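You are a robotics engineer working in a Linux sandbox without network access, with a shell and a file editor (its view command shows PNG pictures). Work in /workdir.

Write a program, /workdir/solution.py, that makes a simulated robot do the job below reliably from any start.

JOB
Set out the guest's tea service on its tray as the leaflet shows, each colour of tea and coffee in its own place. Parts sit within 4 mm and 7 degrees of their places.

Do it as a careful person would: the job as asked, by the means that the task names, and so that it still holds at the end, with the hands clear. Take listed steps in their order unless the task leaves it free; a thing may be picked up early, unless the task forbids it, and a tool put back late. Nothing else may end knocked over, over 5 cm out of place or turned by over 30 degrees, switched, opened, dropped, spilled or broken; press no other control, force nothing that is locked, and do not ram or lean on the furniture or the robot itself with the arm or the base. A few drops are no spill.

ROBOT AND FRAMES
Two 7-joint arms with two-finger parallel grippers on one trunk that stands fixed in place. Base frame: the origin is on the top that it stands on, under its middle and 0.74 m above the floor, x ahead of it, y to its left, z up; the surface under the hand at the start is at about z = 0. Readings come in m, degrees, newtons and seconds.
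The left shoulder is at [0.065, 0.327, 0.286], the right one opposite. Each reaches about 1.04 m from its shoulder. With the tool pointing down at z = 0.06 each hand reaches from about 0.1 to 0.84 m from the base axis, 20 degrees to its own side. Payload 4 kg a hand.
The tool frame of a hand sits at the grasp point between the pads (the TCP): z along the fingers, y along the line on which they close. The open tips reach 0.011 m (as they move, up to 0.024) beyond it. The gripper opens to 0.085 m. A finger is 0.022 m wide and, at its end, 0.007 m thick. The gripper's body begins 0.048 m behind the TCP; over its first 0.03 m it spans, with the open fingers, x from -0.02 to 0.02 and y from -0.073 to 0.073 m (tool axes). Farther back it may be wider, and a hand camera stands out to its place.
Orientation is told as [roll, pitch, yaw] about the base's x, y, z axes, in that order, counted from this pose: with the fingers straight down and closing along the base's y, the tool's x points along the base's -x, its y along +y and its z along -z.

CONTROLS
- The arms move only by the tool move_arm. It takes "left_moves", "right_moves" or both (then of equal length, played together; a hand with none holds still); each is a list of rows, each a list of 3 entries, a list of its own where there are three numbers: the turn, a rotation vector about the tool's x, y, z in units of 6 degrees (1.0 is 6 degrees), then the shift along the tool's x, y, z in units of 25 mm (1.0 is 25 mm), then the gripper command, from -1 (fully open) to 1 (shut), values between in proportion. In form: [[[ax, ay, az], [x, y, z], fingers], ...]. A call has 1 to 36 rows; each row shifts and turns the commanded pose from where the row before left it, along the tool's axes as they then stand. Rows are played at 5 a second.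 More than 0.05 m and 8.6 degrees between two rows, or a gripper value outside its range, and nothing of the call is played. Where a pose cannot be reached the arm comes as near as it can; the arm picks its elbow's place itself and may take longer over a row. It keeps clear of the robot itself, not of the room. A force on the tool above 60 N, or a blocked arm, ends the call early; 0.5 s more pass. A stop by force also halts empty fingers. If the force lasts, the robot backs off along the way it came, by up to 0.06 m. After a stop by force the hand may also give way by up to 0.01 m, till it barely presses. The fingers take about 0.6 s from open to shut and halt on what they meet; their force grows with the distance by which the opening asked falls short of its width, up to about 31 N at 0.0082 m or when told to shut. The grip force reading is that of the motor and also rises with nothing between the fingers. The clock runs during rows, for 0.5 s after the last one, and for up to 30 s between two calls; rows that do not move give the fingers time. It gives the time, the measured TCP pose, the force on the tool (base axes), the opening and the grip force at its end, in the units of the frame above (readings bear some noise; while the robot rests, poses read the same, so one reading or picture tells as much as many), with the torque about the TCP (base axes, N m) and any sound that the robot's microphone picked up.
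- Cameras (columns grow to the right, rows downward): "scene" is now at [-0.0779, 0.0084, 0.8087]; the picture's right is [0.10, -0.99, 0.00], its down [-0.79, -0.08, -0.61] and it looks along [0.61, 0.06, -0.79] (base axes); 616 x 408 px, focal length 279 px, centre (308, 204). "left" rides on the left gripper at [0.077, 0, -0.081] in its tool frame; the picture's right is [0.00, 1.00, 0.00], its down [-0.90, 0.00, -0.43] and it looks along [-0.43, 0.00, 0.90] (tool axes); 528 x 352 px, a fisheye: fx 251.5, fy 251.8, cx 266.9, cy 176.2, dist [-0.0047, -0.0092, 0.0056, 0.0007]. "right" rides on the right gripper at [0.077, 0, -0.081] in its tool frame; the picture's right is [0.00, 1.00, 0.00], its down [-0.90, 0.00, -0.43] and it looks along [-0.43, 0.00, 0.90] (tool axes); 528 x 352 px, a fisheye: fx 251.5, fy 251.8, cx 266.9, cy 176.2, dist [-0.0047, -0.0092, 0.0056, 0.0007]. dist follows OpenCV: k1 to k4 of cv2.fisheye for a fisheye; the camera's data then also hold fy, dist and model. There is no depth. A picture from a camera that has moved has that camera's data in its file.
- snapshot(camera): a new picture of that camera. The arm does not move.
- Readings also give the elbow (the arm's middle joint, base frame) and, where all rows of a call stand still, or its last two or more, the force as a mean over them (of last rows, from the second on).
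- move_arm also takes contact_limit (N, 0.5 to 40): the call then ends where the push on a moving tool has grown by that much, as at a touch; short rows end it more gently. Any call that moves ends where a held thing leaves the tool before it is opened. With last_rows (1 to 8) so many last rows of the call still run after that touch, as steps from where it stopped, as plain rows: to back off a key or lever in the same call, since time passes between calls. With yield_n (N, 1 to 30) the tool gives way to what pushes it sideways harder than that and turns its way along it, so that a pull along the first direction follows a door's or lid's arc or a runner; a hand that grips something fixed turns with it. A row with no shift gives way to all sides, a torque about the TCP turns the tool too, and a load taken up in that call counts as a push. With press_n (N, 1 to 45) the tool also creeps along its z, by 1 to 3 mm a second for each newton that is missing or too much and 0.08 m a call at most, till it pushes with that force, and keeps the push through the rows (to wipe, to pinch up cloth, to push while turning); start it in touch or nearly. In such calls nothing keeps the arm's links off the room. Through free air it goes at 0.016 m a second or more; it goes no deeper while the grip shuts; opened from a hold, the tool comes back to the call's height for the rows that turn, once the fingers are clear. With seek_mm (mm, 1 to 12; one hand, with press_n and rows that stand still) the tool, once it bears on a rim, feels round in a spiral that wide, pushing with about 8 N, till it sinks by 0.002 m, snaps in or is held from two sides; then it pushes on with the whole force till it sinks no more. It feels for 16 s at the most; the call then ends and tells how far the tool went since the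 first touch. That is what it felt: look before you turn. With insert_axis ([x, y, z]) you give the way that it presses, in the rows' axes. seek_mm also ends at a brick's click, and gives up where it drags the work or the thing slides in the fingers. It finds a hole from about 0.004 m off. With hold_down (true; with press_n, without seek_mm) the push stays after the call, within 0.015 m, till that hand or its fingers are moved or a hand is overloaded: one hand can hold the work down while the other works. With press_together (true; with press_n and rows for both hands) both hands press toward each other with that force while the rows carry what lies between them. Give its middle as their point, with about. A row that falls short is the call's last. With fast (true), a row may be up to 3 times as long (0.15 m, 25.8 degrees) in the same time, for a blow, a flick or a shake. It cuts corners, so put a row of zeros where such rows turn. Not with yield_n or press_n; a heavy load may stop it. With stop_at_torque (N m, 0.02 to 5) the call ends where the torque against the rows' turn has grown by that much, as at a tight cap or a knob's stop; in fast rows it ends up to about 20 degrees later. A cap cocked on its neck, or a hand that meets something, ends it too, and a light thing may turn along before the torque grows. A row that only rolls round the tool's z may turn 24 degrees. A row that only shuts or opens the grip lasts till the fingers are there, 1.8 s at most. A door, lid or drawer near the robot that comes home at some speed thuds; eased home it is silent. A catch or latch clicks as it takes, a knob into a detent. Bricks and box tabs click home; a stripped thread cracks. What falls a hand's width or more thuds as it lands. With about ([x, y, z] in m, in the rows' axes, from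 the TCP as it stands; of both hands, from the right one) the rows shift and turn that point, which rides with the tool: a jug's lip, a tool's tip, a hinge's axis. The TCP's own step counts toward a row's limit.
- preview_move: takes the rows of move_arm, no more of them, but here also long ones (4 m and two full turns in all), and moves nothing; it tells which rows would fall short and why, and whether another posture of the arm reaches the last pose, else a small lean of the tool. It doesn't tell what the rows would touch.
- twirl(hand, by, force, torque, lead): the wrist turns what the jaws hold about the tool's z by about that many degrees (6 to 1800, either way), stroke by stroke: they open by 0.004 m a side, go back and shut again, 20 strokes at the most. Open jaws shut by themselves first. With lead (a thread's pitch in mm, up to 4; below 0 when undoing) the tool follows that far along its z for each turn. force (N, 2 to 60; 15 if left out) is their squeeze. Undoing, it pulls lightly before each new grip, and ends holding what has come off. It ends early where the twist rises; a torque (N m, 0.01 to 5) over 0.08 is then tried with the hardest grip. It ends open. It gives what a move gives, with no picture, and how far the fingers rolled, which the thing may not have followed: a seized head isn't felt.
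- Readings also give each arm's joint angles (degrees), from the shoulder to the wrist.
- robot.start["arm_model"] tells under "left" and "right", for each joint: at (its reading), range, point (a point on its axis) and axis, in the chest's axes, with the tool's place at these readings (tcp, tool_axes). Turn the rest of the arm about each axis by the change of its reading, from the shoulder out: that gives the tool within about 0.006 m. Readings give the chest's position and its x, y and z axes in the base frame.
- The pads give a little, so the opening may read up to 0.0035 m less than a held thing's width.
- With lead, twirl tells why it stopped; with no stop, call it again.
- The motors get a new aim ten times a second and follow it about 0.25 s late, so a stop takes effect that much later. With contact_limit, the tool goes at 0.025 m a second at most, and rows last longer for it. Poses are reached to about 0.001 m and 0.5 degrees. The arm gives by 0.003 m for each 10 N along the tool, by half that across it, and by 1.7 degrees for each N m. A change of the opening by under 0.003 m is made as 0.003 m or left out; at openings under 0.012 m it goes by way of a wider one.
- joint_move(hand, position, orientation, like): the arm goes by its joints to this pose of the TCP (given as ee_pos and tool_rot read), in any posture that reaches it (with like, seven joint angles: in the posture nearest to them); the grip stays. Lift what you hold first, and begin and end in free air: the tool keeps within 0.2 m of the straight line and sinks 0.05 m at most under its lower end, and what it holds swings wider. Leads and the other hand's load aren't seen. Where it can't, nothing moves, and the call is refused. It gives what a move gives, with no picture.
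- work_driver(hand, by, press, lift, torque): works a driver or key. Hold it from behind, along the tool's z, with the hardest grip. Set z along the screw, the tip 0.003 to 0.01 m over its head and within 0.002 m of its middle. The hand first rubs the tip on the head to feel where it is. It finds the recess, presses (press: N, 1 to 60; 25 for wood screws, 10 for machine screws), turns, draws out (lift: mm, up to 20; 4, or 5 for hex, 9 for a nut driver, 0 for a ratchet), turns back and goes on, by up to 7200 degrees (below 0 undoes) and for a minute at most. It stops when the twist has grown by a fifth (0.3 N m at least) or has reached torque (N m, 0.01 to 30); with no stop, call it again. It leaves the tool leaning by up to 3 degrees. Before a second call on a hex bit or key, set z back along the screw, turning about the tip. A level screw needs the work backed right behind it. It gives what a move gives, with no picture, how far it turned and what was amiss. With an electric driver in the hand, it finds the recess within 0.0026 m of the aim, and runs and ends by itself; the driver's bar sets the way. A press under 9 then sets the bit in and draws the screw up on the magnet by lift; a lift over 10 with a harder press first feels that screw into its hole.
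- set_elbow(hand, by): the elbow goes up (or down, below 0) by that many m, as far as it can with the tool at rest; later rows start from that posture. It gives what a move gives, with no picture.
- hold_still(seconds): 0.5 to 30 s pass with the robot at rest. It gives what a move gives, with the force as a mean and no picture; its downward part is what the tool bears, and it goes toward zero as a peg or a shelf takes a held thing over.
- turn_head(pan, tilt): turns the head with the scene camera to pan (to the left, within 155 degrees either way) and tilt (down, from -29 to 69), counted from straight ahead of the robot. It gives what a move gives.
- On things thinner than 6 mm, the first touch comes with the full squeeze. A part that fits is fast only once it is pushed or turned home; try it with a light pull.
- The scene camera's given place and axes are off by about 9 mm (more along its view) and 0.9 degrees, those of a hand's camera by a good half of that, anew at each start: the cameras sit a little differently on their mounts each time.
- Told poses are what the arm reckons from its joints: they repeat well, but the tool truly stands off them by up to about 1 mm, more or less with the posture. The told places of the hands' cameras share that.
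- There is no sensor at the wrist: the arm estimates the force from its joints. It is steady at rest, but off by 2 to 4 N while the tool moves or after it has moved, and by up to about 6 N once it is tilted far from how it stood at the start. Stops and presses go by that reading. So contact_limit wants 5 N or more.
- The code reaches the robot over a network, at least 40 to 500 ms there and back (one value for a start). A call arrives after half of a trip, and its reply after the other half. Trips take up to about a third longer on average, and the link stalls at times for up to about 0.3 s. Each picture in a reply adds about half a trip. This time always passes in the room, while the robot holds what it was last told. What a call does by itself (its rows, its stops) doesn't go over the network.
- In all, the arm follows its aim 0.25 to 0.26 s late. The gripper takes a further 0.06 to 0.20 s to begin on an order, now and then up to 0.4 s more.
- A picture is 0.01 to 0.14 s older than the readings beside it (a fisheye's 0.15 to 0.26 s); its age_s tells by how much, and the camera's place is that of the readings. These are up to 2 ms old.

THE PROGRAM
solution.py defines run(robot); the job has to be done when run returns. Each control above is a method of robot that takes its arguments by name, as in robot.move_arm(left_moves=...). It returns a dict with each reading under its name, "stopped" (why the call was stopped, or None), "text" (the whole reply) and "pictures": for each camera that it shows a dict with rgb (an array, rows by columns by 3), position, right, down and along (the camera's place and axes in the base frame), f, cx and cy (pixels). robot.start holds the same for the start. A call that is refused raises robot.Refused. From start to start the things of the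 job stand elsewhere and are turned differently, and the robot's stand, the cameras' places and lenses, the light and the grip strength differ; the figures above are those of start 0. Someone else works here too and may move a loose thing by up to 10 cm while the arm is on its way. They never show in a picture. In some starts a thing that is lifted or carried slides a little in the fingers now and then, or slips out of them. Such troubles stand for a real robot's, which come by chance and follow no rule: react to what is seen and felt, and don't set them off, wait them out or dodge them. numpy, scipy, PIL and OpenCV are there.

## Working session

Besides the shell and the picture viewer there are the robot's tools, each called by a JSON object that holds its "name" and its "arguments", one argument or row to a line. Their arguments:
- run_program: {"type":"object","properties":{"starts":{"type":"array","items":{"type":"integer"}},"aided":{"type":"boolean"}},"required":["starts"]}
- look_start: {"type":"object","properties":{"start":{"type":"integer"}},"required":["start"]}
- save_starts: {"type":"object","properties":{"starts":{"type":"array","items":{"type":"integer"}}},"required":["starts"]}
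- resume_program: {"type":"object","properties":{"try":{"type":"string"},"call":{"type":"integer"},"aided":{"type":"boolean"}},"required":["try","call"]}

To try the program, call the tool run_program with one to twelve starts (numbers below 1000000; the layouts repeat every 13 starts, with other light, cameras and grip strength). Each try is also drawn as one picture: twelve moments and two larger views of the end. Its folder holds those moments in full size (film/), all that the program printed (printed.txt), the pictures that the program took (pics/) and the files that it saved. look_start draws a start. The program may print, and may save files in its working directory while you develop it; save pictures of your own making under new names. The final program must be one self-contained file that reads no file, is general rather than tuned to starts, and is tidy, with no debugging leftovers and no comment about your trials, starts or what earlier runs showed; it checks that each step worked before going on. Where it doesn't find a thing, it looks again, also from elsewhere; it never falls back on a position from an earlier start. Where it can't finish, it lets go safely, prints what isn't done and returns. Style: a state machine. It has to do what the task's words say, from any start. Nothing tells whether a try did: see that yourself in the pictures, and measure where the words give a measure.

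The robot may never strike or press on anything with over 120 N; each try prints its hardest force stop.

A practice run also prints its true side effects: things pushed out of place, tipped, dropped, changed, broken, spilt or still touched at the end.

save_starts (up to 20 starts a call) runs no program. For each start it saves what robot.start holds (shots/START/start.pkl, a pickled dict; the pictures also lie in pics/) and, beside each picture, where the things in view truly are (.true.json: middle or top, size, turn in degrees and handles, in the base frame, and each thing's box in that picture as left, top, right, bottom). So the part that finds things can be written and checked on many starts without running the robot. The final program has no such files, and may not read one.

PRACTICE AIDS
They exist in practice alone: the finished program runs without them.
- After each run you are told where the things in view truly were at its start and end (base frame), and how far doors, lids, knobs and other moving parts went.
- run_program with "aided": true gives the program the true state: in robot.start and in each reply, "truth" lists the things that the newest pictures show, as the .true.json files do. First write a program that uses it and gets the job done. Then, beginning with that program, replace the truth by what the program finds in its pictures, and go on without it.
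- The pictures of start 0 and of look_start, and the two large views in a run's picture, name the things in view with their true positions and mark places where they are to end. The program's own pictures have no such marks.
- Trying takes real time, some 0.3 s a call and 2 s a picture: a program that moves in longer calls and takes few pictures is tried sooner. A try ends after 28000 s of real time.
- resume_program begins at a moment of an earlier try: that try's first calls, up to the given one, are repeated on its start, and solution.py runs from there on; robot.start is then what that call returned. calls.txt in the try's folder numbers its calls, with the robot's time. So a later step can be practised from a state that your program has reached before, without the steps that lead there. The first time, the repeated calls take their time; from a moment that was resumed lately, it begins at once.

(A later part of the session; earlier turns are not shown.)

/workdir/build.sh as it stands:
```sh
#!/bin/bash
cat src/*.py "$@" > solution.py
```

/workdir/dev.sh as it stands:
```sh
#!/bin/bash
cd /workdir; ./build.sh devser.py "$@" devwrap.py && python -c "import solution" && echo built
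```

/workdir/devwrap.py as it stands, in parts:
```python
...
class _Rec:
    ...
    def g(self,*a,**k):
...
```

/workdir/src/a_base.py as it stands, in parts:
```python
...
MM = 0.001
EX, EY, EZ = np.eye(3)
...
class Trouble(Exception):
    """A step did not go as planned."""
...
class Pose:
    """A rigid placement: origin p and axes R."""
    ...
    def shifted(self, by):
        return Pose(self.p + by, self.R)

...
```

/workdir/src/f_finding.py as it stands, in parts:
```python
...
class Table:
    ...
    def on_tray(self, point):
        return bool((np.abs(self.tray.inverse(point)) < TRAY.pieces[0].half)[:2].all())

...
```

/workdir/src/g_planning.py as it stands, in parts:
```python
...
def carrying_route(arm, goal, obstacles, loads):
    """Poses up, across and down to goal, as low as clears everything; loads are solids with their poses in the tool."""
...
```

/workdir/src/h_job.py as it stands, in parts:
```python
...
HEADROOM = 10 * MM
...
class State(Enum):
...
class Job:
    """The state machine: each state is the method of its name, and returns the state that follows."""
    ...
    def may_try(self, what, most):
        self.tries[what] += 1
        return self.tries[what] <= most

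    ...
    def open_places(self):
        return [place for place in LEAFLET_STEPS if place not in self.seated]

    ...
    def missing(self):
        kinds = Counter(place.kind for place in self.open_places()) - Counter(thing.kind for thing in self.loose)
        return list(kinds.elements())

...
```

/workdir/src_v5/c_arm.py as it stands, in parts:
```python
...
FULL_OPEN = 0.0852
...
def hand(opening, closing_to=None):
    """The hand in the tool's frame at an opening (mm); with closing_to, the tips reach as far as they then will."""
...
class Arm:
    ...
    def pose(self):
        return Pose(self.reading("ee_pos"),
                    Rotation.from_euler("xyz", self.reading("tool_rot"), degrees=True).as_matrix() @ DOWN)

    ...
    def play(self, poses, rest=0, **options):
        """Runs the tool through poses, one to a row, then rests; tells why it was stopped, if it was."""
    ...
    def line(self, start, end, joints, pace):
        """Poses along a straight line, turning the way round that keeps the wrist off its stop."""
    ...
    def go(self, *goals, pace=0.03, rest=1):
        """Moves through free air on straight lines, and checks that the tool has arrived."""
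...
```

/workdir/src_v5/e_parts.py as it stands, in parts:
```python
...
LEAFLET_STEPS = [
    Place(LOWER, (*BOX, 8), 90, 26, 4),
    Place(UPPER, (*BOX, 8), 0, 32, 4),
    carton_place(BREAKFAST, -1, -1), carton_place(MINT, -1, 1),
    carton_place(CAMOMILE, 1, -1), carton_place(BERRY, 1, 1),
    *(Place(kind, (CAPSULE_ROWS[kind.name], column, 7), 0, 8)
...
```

```bash
cd /workdir && cat > e6.py <<'E'

# ---- dev: practise recovery: let go of parts in mid-carry; skip those that are not recovered
_carry,_choose,_finish,_survey=Job.carry,Job.choose,Job.finish,Job.survey
_ALL=list(LEAFLET_STEPS)
_D=dict(skipped=[],cur=None)
Job.open_places=lambda self:[_ALL[i] for i in STEPS if _ALL[i] not in self.seated and _ALL[i] not in _D['skipped']]
def _missing(self):
    kinds=Counter(p.kind for p in _ALL if p not in self.seated and p not in _D['skipped'])-Counter(t.kind for t in self.loose)
    return list(kinds.elements())
Job.missing=_missing
def _todo(job):
    if 'rng' not in _D:
        _D['rng']=g=np.random.default_rng(int(abs(job.rig.robot.start['left_ee_pos'][0])*1e4)+SEED)
        _D['todo']={_ALL[i] for i in STEPS if g.uniform()<DROP.get(i,0)}
    return _D['todo']
def _end(job,word):
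    if _D['cur']: place,n=_D['cur']; print(f'EVENT {place.kind.name} {n}-{REC.n} {word}'); _D['cur']=None
def choose(self):
    if _D['cur'] and not any(t.kind is _D['cur'][0].kind and (self.table.on_tray(t.middle) or not t.upright) for t in self.loose) and _D['cur'][0] in self.seated and not self.missing(): _end(self,'ok')
    if self.open_places() and self.tries[self.open_places()[0]]>MOST: return State.FINISH
    return _choose(self)
def survey(self):
    if self.table is not None:
        if not self.may_try(('resurvey',self.open_places()[0]),1): return State.FINISH
        self.tries['survey']=1
    return _survey(self)
def finish(self):
    if not self.open_places() or self.table is None or self.held is not None: return _finish(self)
    place=self.open_places()[0]; print(f'FAILED {place.kind.name} at {REC.n}'); _end(self,'FAILED'); _D['skipped'].append(place); self.last_seen=[]; self.tries['recover']=0
    s=self.subject
    if s in self.loose and s.kind is place.kind: self.loose.remove(s); self.bystanders.append(s)
    return State.CHOOSE
def carry(self):
    plan,arm=self.plan,self.arm
    if plan.place in _todo(self) and not _D['cur']:
        _D['todo'].remove(plan.place); solid=plan.thing.kind.solid
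        loads,obstacles=[(hand(round(arm.opening/MM)),Pose()),(solid,self.held)],self.obstacles(but=plan.thing)
        arm.go(arm.aimed.shifted(EZ*0.012),pace=0.006,rest=0)
        poses,last,joints=[],arm.aimed,arm.joints
        for goal in carrying_route(arm,plan.goal.shifted(EZ*(plan.entry+HEADROOM))@self.held.inverse,obstacles,loads):
            part,joints=arm.line(last,goal,joints,0.015); poses+=part; last=goal
        k=int(_D['rng'].uniform(.15,.95)*len(poses))
        _D['cur']=(plan.place,REC.n)
        if k>3 and arm.play(poses[:k-2]): raise Trouble('real slip')
        arm.asked=min(arm.opening+0.012,FULL_OPEN); arm.play(poses[max(k-2,0):k+2])
        raise Trouble(f'let go at {(arm.pose@self.held).p.round(3)}')
    return _carry(self)
Job.carry,Job.choose,Job.finish,Job.survey=carry,choose,finish,survey
E
cat > e6a.py <<'E'
SEED,MOST,STEPS,DROP=1,16,[0,1,12,13,14],{0:1,1:1,14:1}
E
cat devwrap.py | head -60; ./dev.sh e6a.py e6.py
```

```text
# ---- dev wrapper
import pickle as _pk, time as _tm, traceback as _tb
class _Rec:
    def __init__(s,r):
        s.r=r; s.start=r.start; s.Refused=r.Refused; s.log=[]; s.st=dict(r.start); s.tag=''; s.n=0; s.f=open('log.pkl','wb')
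        _pk.dump(dict(start=r.start),s.f)
    def __getattr__(s,name):
        def f(**kw):
            rep=getattr(s.r,name)(**kw); s.n+=1; s.st.update(rep)
            pics=rep.get('pictures') if name=='snapshot' else None
            _pk.dump(dict(n=s.n,call=name,kw=kw,tag=s.tag,pics=pics,stopped=rep.get('stopped'),text=rep.get('text'),st={k:v for k,v in s.st.items() if k not in('pictures','arm_model','text')}),s.f); s.f.flush()
            return rep
        return f
def _wrap(name):
    f=getattr(Job,name)
    def g(self,*a,**k):
        pl=self.plan; REC.tag=name+(':'+pl.thing.kind.name if pl else ''); n0=REC.n; t0=_tm.process_time()
        _save(self,name); out='!'
        try:
            r=f(self,*a,**k); out=r.name; return r
        except Trouble as t: out='TROUBLE '+str(t); raise
        except Exception as t: out='CRASH '+repr(t); _tb.print_exc(); raise
        finally:
            pl=self.plan; x=''
            if name=='choose' and pl and out=='APPROACH': x=f'{pl.thing.kind.name} {pl.arm.side} cost {pl.cost:.1f} at {pl.thing.middle.round(3)} tilt {pl.thing.pose.tilt:.0f} lean {angle_between((pl.thing.pose@pl.grip).R[:,2],-EZ):.0f},{angle_between((pl.goal@pl.grip).R[:,2],-EZ):.0f} {"" if pl.place else "STAGE"}'
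            if name in('survey','search'): x=str([k.name for k in self.missing()])
            with open('trace.txt','a') as o: o.write(f'{n0}-{REC.n} t{REC.st["clock"]:.0f} cpu{_tm.process_time()-t0:.0f} {name} -> {out} {x}\n')
    setattr(Job,name,g)
for _s in State:
    if _s is not State.DONE: _wrap(_s.name.lower())
_run=run
def run(robot):
    global REC
    np.set_printoptions(precision=4,suppress=True,linewidth=200)
    REC=_Rec(robot); t=_tm.time()
    try: _run(REC)
    finally: print('real s',round(_tm.time()-t),'cpu',round(_tm.process_time()),'calls',REC.n,'clock',REC.st['clock'])
built
```

{"name": "run_program", "arguments": {
  "starts": [52,53,54,56,57,60],
  "aided": true
}}

```text
start 52: the program ran to its end; ended at 1236 s after 414 calls; force stops 0; side effects: none; picture: runs/027_start52/film.png
truly, at the start (base frame, m): tea tray middle [0.53, 0.065, 0.017], turned 90.0 degrees; saucer middle [0.449, -0.299, 0.019], turned 93.0 degrees; coffee cup middle [0.694, -0.305, 0.037], turned -148.0 degrees; small water bottle middle [0.419, -0.179, 0.075], turned 93.0 degrees; saucer middle [0.575, -0.292, 0.019], turned 93.0 degrees; coffee cup middle [0.671, -0.188, 0.037], turned 93.0 degrees; small water bottle middle [0.518, -0.172, 0.075], turned 151.0 degrees; welcome card middle [0.584, -0.174, 0.052], turned 93.0 degrees; lower divider middle [0.42, 0.323, 0.025], turned 90.0 degrees; upper divider middle [0.48, 0.323, 0.029], turned 90.0 degrees; breakfast tea carton middle [0.548, 0.363, 0.034], turned 90.0 degrees; mint tea carton middle [0.464, 0.461, 0.034], turned -153.0 degrees; camomile tea carton middle [0.548, 0.291, 0.034], turned 90.0 degrees; berry tea carton middle [0.548, 0.435, 0.034], turned 90.0 degrees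; coffee capsule middle [0.699, 0.491, 0.014], turned -117.0 degrees; coffee capsule middle [0.613, 0.363, 0.023], turned 90.0 degrees
truly, at the end (base frame, m): tea tray middle [0.53, 0.065, 0.017], turned 90.0 degrees; saucer middle [0.449, -0.299, 0.019], turned 93.0 degrees; coffee cup middle [0.694, -0.305, 0.037], turned -148.0 degrees; small water bottle middle [0.456, 0.003, 0.073], turned 108.0 degrees; saucer middle [0.575, -0.292, 0.019], turned 93.0 degrees; coffee cup middle [0.671, -0.188, 0.037], turned 93.0 degrees; small water bottle middle [0.455, -0.063, 0.073], turned 151.0 degrees; welcome card middle [0.452, 0.091, 0.068], turned 90.0 degrees; lower divider middle [0.459, 0.173, 0.024], turned 90.0 degrees; upper divider middle [0.445, 0.076, 0.055], turned 0.0 degrees; breakfast tea carton middle [0.545, 0.363, 0.034], turned 90.0 degrees; mint tea carton middle [0.462, 0.461, 0.034], turned -153.0 degrees; camomile tea carton middle [0.545, 0.29, 0.034], turned 90.0 degrees; berry tea carton middle [0.545, 0.435, 0.034], turned 90.0 degrees; coffee capsule middle [0.699, 0.491, 0.014], turned -117.0 degrees; coffee capsule middle [0.61, 0.362, 0.023], turned 90.0 degrees
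carry: let go at [0.433 0.276 0.053]
EVENT lower divider 49-190 ok
carry: let go at [0.458 0.171 0.062]
FAILED upper divider at 307
EVENT upper divider 202-307 FAILED
carry: let go at [0.451 0.074 0.107]
FAILED welcome card at 407
EVENT welcome card 359-407 FAILED
real s 1376 cpu 339 calls 414 clock 1235.7

start 53: the program ran to its end; ended at 871 s after 328 calls; force stops 0; side effects: none; picture: runs/027_start53/film.png
truly, at the start (base frame, m): tea tray middle [0.53, 0.365, 0.017], turned 90.0 degrees; saucer middle [0.448, 0.015, 0.019], turned 90.0 degrees; coffee cup middle [0.679, -0.079, 0.026], turned -30.0 degrees; small water bottle middle [0.245, 0.102, 0.066], turned -69.0 degrees; saucer middle [0.574, 0.015, 0.019], turned 90.0 degrees; coffee cup middle [0.723, 0.21, 0.028], turned 77.0 degrees; small water bottle middle [0.51, 0.137, 0.075], turned 90.0 degrees; welcome card middle [0.59, 0.132, 0.052], turned 90.0 degrees; lower divider middle [0.42, 0.623, 0.025], turned 90.0 degrees; upper divider middle [0.48, 0.623, 0.029], turned 90.0 degrees; breakfast tea carton middle [0.548, 0.663, 0.034], turned 90.0 degrees; mint tea carton middle [0.485, 0.711, 0.034], turned 117.0 degrees; camomile tea carton middle [0.551, 0.598, 0.034], turned 120.0 degrees; berry tea carton middle [0.467, 0.769, 0.034], turned -88.0 degrees; coffee capsule middle [0.712, 0.53, 0.014], turned -158.0 degrees; coffee capsule middle [0.613, 0.663, 0.023], turned 90.0 degrees
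truly, at the end (base frame, m): tea tray middle [0.53, 0.365, 0.017], turned 90.0 degrees; saucer middle [0.447, 0.015, 0.019], turned 90.0 degrees; coffee cup middle [0.679, -0.079, 0.026], turned -30.0 degrees; small water bottle middle [0.456, 0.303, 0.073], turned -26.0 degrees; saucer middle [0.573, 0.015, 0.019], turned 90.0 degrees; coffee cup middle [0.723, 0.21, 0.028], turned 77.0 degrees; small water bottle middle [0.456, 0.238, 0.073], turned 105.0 degrees; welcome card middle [0.45, 0.375, 0.05], turned -90.0 degrees; lower divider middle [0.459, 0.473, 0.024], turned 90.0 degrees; upper divider middle [0.458, 0.473, 0.028], turned 0.0 degrees; breakfast tea carton middle [0.549, 0.663, 0.034], turned 90.0 degrees; mint tea carton middle [0.485, 0.711, 0.034], turned 117.0 degrees; camomile tea carton middle [0.552, 0.598, 0.034], turned 120.0 degrees; berry tea carton middle [0.467, 0.769, 0.034], turned -88.0 degrees; coffee capsule middle [0.712, 0.53, 0.014], turned -158.0 degrees; coffee capsule middle [0.614, 0.663, 0.023], turned 90.0 degrees
carry: let go at [0.429 0.589 0.053]
EVENT lower divider 49-91 ok
carry: let go at [0.475 0.602 0.069]
EVENT upper divider 103-145 ok
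carry: let go at [0.453 0.37  0.157]
EVENT welcome card 198-320 ok
real s 1034 cpu 201 calls 328 clock 871.4

start 54: the program ran to its end; ended at 1008 s after 346 calls; force stops 0; side effects: none; picture: runs/027_start54/film.png
truly, at the start (base frame, m): tea tray middle [0.53, 0.315, 0.017], turned 90.0 degrees; saucer middle [0.448, -0.035, 0.019], turned 90.0 degrees; coffee cup middle [0.676, -0.047, 0.037], turned 90.0 degrees; small water bottle middle [0.252, 0.015, 0.066], turned -56.0 degrees; saucer middle [0.574, -0.035, 0.019], turned 90.0 degrees; coffee cup middle [0.706, 0.16, 0.028], turned -83.0 degrees; small water bottle middle [0.496, 0.086, 0.075], turned -4.0 degrees; welcome card middle [0.59, 0.082, 0.052], turned 90.0 degrees; lower divider middle [0.42, 0.573, 0.025], turned 90.0 degrees; upper divider middle [0.48, 0.573, 0.029], turned 90.0 degrees; breakfast tea carton middle [0.519, 0.592, 0.034], turned 18.0 degrees; mint tea carton middle [0.477, 0.668, 0.034], turned -174.0 degrees; camomile tea carton middle [0.547, 0.523, 0.034], turned 100.0 degrees; berry tea carton middle [0.548, 0.685, 0.034], turned 90.0 degrees; coffee capsule middle [0.712, 0.736, 0.019], turned -109.0 degrees; coffee capsule middle [0.613, 0.613, 0.023], turned 90.0 degrees
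truly, at the end (base frame, m): tea tray middle [0.53, 0.315, 0.017], turned 90.0 degrees; saucer middle [0.448, -0.035, 0.019], turned 90.0 degrees; coffee cup middle [0.676, -0.047, 0.037], turned 90.0 degrees; small water bottle middle [0.456, 0.254, 0.073], turned -11.0 degrees; saucer middle [0.574, -0.035, 0.019], turned 90.0 degrees; coffee cup middle [0.706, 0.16, 0.028], turned -83.0 degrees; small water bottle middle [0.456, 0.188, 0.073], turned 11.0 degrees; welcome card middle [0.491, 0.255, 0.069], turned 90.0 degrees; lower divider middle [0.459, 0.424, 0.024], turned 90.0 degrees; upper divider middle [0.45, 0.325, 0.055], turned -150.0 degrees; breakfast tea carton middle [0.519, 0.592, 0.034], turned 18.0 degrees; mint tea carton middle [0.477, 0.668, 0.034], turned -174.0 degrees; camomile tea carton middle [0.547, 0.523, 0.034], turned 100.0 degrees; berry tea carton middle [0.548, 0.685, 0.034], turned 90.0 degrees; coffee capsule middle [0.712, 0.736, 0.019], turned -109.0 degrees; coffee capsule middle [0.613, 0.613, 0.023], turned 90.0 degrees
carry: let go at [0.45  0.457 0.052]
EVENT lower divider 49-91 ok
carry: let go at [0.471 0.483 0.077]
FAILED upper divider at 239
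EVENT upper divider 103-239 FAILED
carry: let go at [0.462 0.307 0.157]
FAILED welcome card at 339
EVENT welcome card 291-339 FAILED
real s 1207 cpu 301 calls 346 clock 1008.0

start 56: the program ran to its end; ended at 757 s after 247 calls; force stops 0; side effects: none; picture: runs/027_start56/film.png
truly, at the start (base frame, m): tea tray middle [0.53, 0.315, 0.017], turned 90.0 degrees; saucer middle [0.448, -0.035, 0.019], turned 90.0 degrees; coffee cup middle [0.711, -0.049, 0.037], turned -40.0 degrees; small water bottle middle [0.245, 0.027, 0.066], turned 96.0 degrees; saucer middle [0.574, -0.035, 0.019], turned 90.0 degrees; coffee cup middle [0.676, 0.063, 0.037], turned 90.0 degrees; small water bottle middle [0.51, 0.087, 0.075], turned 90.0 degrees; welcome card middle [0.59, 0.082, 0.052], turned 90.0 degrees; lower divider middle [0.42, 0.573, 0.025], turned 90.0 degrees; upper divider middle [0.48, 0.573, 0.029], turned 90.0 degrees; breakfast tea carton middle [0.548, 0.613, 0.034], turned 90.0 degrees; mint tea carton middle [0.477, 0.667, 0.034], turned -66.0 degrees; camomile tea carton middle [0.548, 0.541, 0.034], turned 90.0 degrees; berry tea carton middle [0.548, 0.685, 0.034], turned 90.0 degrees; coffee capsule middle [0.632, 0.736, 0.019], turned -176.0 degrees; coffee capsule middle [0.613, 0.613, 0.023], turned 90.0 degrees
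truly, at the end (base frame, m): tea tray middle [0.53, 0.315, 0.017], turned 90.0 degrees; saucer middle [0.448, -0.035, 0.019], turned 90.0 degrees; coffee cup middle [0.711, -0.049, 0.037], turned -40.0 degrees; small water bottle middle [0.456, 0.187, 0.073], turned 141.0 degrees; saucer middle [0.574, -0.035, 0.019], turned 90.0 degrees; coffee cup middle [0.676, 0.063, 0.037], turned 90.0 degrees; small water bottle middle [0.456, 0.253, 0.073], turned 105.0 degrees; welcome card middle [0.45, 0.325, 0.05], turned 90.0 degrees; lower divider middle [0.437, 0.573, 0.016], turned 90.0 degrees; upper divider middle [0.459, 0.423, 0.028], turned 0.0 degrees; breakfast tea carton middle [0.564, 0.638, 0.034], turned 89.0 degrees; mint tea carton middle [0.477, 0.667, 0.034], turned -66.0 degrees; camomile tea carton middle [0.548, 0.541, 0.034], turned 90.0 degrees; berry tea carton middle [0.548, 0.685, 0.034], turned 90.0 degrees; coffee capsule middle [0.631, 0.736, 0.019], turned -176.0 degrees; coffee capsule middle [0.613, 0.613, 0.023], turned 90.0 degrees
carry: let go at [0.422 0.566 0.053]
No way was found to move the lower divider.
FAILED lower divider at 90
EVENT lower divider 49-90 FAILED
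carry: let go at [0.48  0.572 0.053]
EVENT upper divider 102-143 ok
carry: let go at [0.572 0.114 0.158]
EVENT welcome card 196-239 ok
real s 917 cpu 214 calls 247 clock 756.5

start 57: the program ran to its end; ended at 1754 s after 615 calls; force stops 0; side effects: none; picture: runs/027_start57/film.png
truly, at the start (base frame, m): tea tray middle [0.53, 0.315, 0.017], turned 90.0 degrees; saucer middle [0.448, -0.035, 0.019], turned 90.0 degrees; coffee cup middle [0.733, -0.041, 0.028], turned -81.0 degrees; small water bottle middle [0.425, 0.087, 0.075], turned 90.0 degrees; saucer middle [0.574, -0.035, 0.019], turned 90.0 degrees; coffee cup middle [0.676, 0.063, 0.037], turned 90.0 degrees; small water bottle middle [0.515, 0.098, 0.075], turned 137.0 degrees; welcome card middle [0.59, 0.082, 0.052], turned 90.0 degrees; lower divider middle [0.42, 0.573, 0.025], turned 90.0 degrees; upper divider middle [0.48, 0.573, 0.029], turned 90.0 degrees; breakfast tea carton middle [0.548, 0.613, 0.034], turned 90.0 degrees; mint tea carton middle [0.458, 0.708, 0.034], turned -141.0 degrees; camomile tea carton middle [0.548, 0.541, 0.034], turned 90.0 degrees; berry tea carton middle [0.524, 0.702, 0.034], turned 59.0 degrees; coffee capsule middle [0.711, 0.405, 0.014], turned 115.0 degrees; coffee capsule middle [0.613, 0.613, 0.023], turned 90.0 degrees
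truly, at the end (base frame, m): tea tray middle [0.529, 0.315, 0.017], turned 90.0 degrees; saucer middle [0.448, -0.035, 0.019], turned 90.0 degrees; coffee cup middle [0.733, -0.041, 0.028], turned -81.0 degrees; small water bottle middle [0.454, 0.187, 0.073], turned 105.0 degrees; saucer middle [0.574, -0.035, 0.019], turned 90.0 degrees; coffee cup middle [0.676, 0.063, 0.037], turned 90.0 degrees; small water bottle middle [0.455, 0.253, 0.073], turned 152.0 degrees; welcome card middle [0.489, 0.229, 0.066], turned 86.0 degrees; lower divider middle [0.458, 0.422, 0.024], turned 90.0 degrees; upper divider middle [0.469, 0.489, 0.016], turned 0.0 degrees; breakfast tea carton middle [0.545, 0.613, 0.034], turned 90.0 degrees; mint tea carton middle [0.456, 0.708, 0.034], turned -141.0 degrees; camomile tea carton middle [0.118, 0.657, 0.025], turned 149.0 degrees; berry tea carton middle [0.522, 0.702, 0.034], turned 59.0 degrees; coffee capsule middle [0.711, 0.405, 0.014], turned 115.0 degrees; coffee capsule middle [0.61, 0.612, 0.023], turned 90.0 degrees
carry: let go at [0.435 0.511 0.053]
seat: the lower divider does not go in
seat: the lower divider does not go in
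EVENT lower divider 49-428 ok
carry: let go at [0.459 0.452 0.063]
No way was found to move the upper divider.
FAILED upper divider at 508
EVENT upper divider 440-508 FAILED
carry: let go at [0.482 0.268 0.157]
FAILED welcome card at 608
EVENT welcome card 560-608 FAILED
real s 2145 cpu 360 calls 615 clock 1754.4

start 60: the program ran to its end; ended at 1635 s after 656 calls; force stops 0; side effects: none; picture: runs/027_start60/film.png
truly, at the start (base frame, m): tea tray middle [0.523, 0.452, 0.017], turned 90.0 degrees; saucer middle [0.453, 0.087, 0.019], turned 89.0 degrees; coffee cup middle [0.694, 0.069, 0.037], turned -113.0 degrees; small water bottle middle [0.409, 0.187, 0.075], turned 88.0 degrees; saucer middle [0.579, 0.086, 0.019], turned 89.0 degrees; coffee cup middle [0.705, 0.177, 0.037], turned 77.0 degrees; small water bottle middle [0.516, 0.208, 0.075], turned 89.0 degrees; welcome card middle [0.596, 0.202, 0.052], turned 89.0 degrees; lower divider middle [0.423, 0.708, 0.025], turned 90.0 degrees; upper divider middle [0.483, 0.708, 0.029], turned 90.0 degrees; breakfast tea carton middle [0.551, 0.748, 0.034], turned 90.0 degrees; mint tea carton middle [0.468, 0.82, 0.034], turned 90.0 degrees; camomile tea carton middle [0.527, 0.686, 0.034], turned 174.0 degrees; berry tea carton middle [0.558, 0.854, 0.034], turned -140.0 degrees; coffee capsule middle [0.726, 0.709, 0.019], turned -142.0 degrees; coffee capsule middle [0.616, 0.748, 0.023], turned 90.0 degrees
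truly, at the end (base frame, m): tea tray middle [0.524, 0.452, 0.017], turned 90.0 degrees; saucer middle [0.453, 0.087, 0.019], turned 89.0 degrees; coffee cup middle [0.694, 0.069, 0.037], turned -113.0 degrees; small water bottle middle [0.449, 0.391, 0.073], turned 117.0 degrees; saucer middle [0.579, 0.086, 0.019], turned 89.0 degrees; coffee cup middle [0.705, 0.177, 0.037], turned 77.0 degrees; small water bottle middle [0.45, 0.324, 0.073], turned 105.0 degrees; welcome card middle [0.446, 0.462, 0.068], turned 90.0 degrees; lower divider middle [0.452, 0.559, 0.024], turned 90.0 degrees; upper divider middle [0.448, 0.464, 0.055], turned 0.0 degrees; breakfast tea carton middle [0.551, 0.749, 0.034], turned 90.0 degrees; mint tea carton middle [0.468, 0.821, 0.034], turned 90.0 degrees; camomile tea carton middle [0.535, 0.683, 0.034], turned 178.0 degrees; berry tea carton middle [0.558, 0.855, 0.034], turned -140.0 degrees; coffee capsule middle [0.726, 0.709, 0.019], turned -142.0 degrees; coffee capsule middle [0.616, 0.749, 0.023], turned 90.0 degrees
carry: let go at [0.43  0.674 0.053]
EVENT lower divider 45-87 ok
carry: let go at [0.46  0.611 0.077]
FAILED upper divider at 247
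EVENT upper divider 99-247 FAILED
carry: let go at [0.461 0.431 0.158]
seat: the welcome card does not go in
seat: the welcome card does not go in
seat: the welcome card does not go in
EVENT welcome card 299-648 ok
real s 1861 cpu 341 calls 655 clock 1635.2
```

```bash
cd /workdir && ls && wc -l src/*.py && cat tl.sh && ls runs | tail -20
```

```text
build.sh
calls.py
dev.py
dev.sh
devlib.py
devser.py
devwrap.py
dimfit.py
e1.py
e2.py
e3.py
e4.py
e5.py
e5a.py
e6.py
e6a.py
ed.py
ends.py
fitlib.py
geo.py
kin.py
lean.py
logs.py
lst.py
mont.py
p1.py
p2.py
p3.py
pics
replay.py
resume.txt
runs
seats.py
shapefit.py
shots
slips.py
solution.py
src
src_v1
src_v2
src_v3
src_v4
src_v5
start0
t.py
t10.py
t11.py
t12.py
t13.py
t14.py
t15.py
t16.py
t17.py
t18.py
t19.py
t2.py
t20.py
t21.py
t22.py
t23.py
t24.py
t25.py
t26.py
t27.py
t28.py
t29.py
t3.py
t30.py
t31.py
t32.py
t33.py
t34.py
t35.py
t36.py
t37.py
t38.py
t39.py
t4.py
t40.py
t41.py
t42.py
t43.py
t44.py
t45.py
t46.py
t47.py
t48.py
t49.py
t5.py
t50.py
t51.py
t52.py
t53.py
t54.py
t55.py
t56.py
t57.py
t58.py
t59.py
t6.py
t60.py
t61.py
t62.py
t63.py
t64.py
t65.py
t66.py
t67.py
t68.py
t7.py
t8.py
t9.py
tl.sh
tr.sh
traycal.pkl
traycal.py
traycal2.py
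v
   109 src/a_base.py
   239 src/b_shapes.py
   265 src/c_arm.py
   262 src/d_vision.py
   185 src/e_parts.py
   419 src/f_finding.py
   265 src/g_planning.py
   588 src/h_job.py
  2332 total
#!/bin/bash
# tl.sh RUNDIR N : last N irregular trace lines, repeats folded
grep -v -E "(approach -> GRASP|grasp -> CARRY|carry -> AIM|aim -> SEAT|seat -> RELEASE|release -> VERIFY|verify -> CHOOSE|choose -> (CHOOSE|STUDY|DETOUR|SEARCH|SURVEY)|find_tray -> SURVEY|finish -> DONE|inspect -> FINISH|recover -> CHOOSE)" runs/$1/trace.txt | cut -c1-170 | awk '{$2="";$3="";print}' | tail -$2 | tr -s ' ' | tr '\n' ';' | sed 's/ ;/;/g; s/detour -> APPROACH/D/g; s/study -> CHOOSE/S/g; s/approach -> CHOOSE/A!/g'; echo; grep -v "Not done" runs/$1/printed.txt | cut -c1-170
025_start54
025_start56
025_start57
025_start58
025_start60
025_start63
026_start52
026_start53
026_start54
026_start56
026_start57
026_start58
026_start61
026_start62
027_start52
027_start53
027_start54
027_start56
027_start57
027_start60
```

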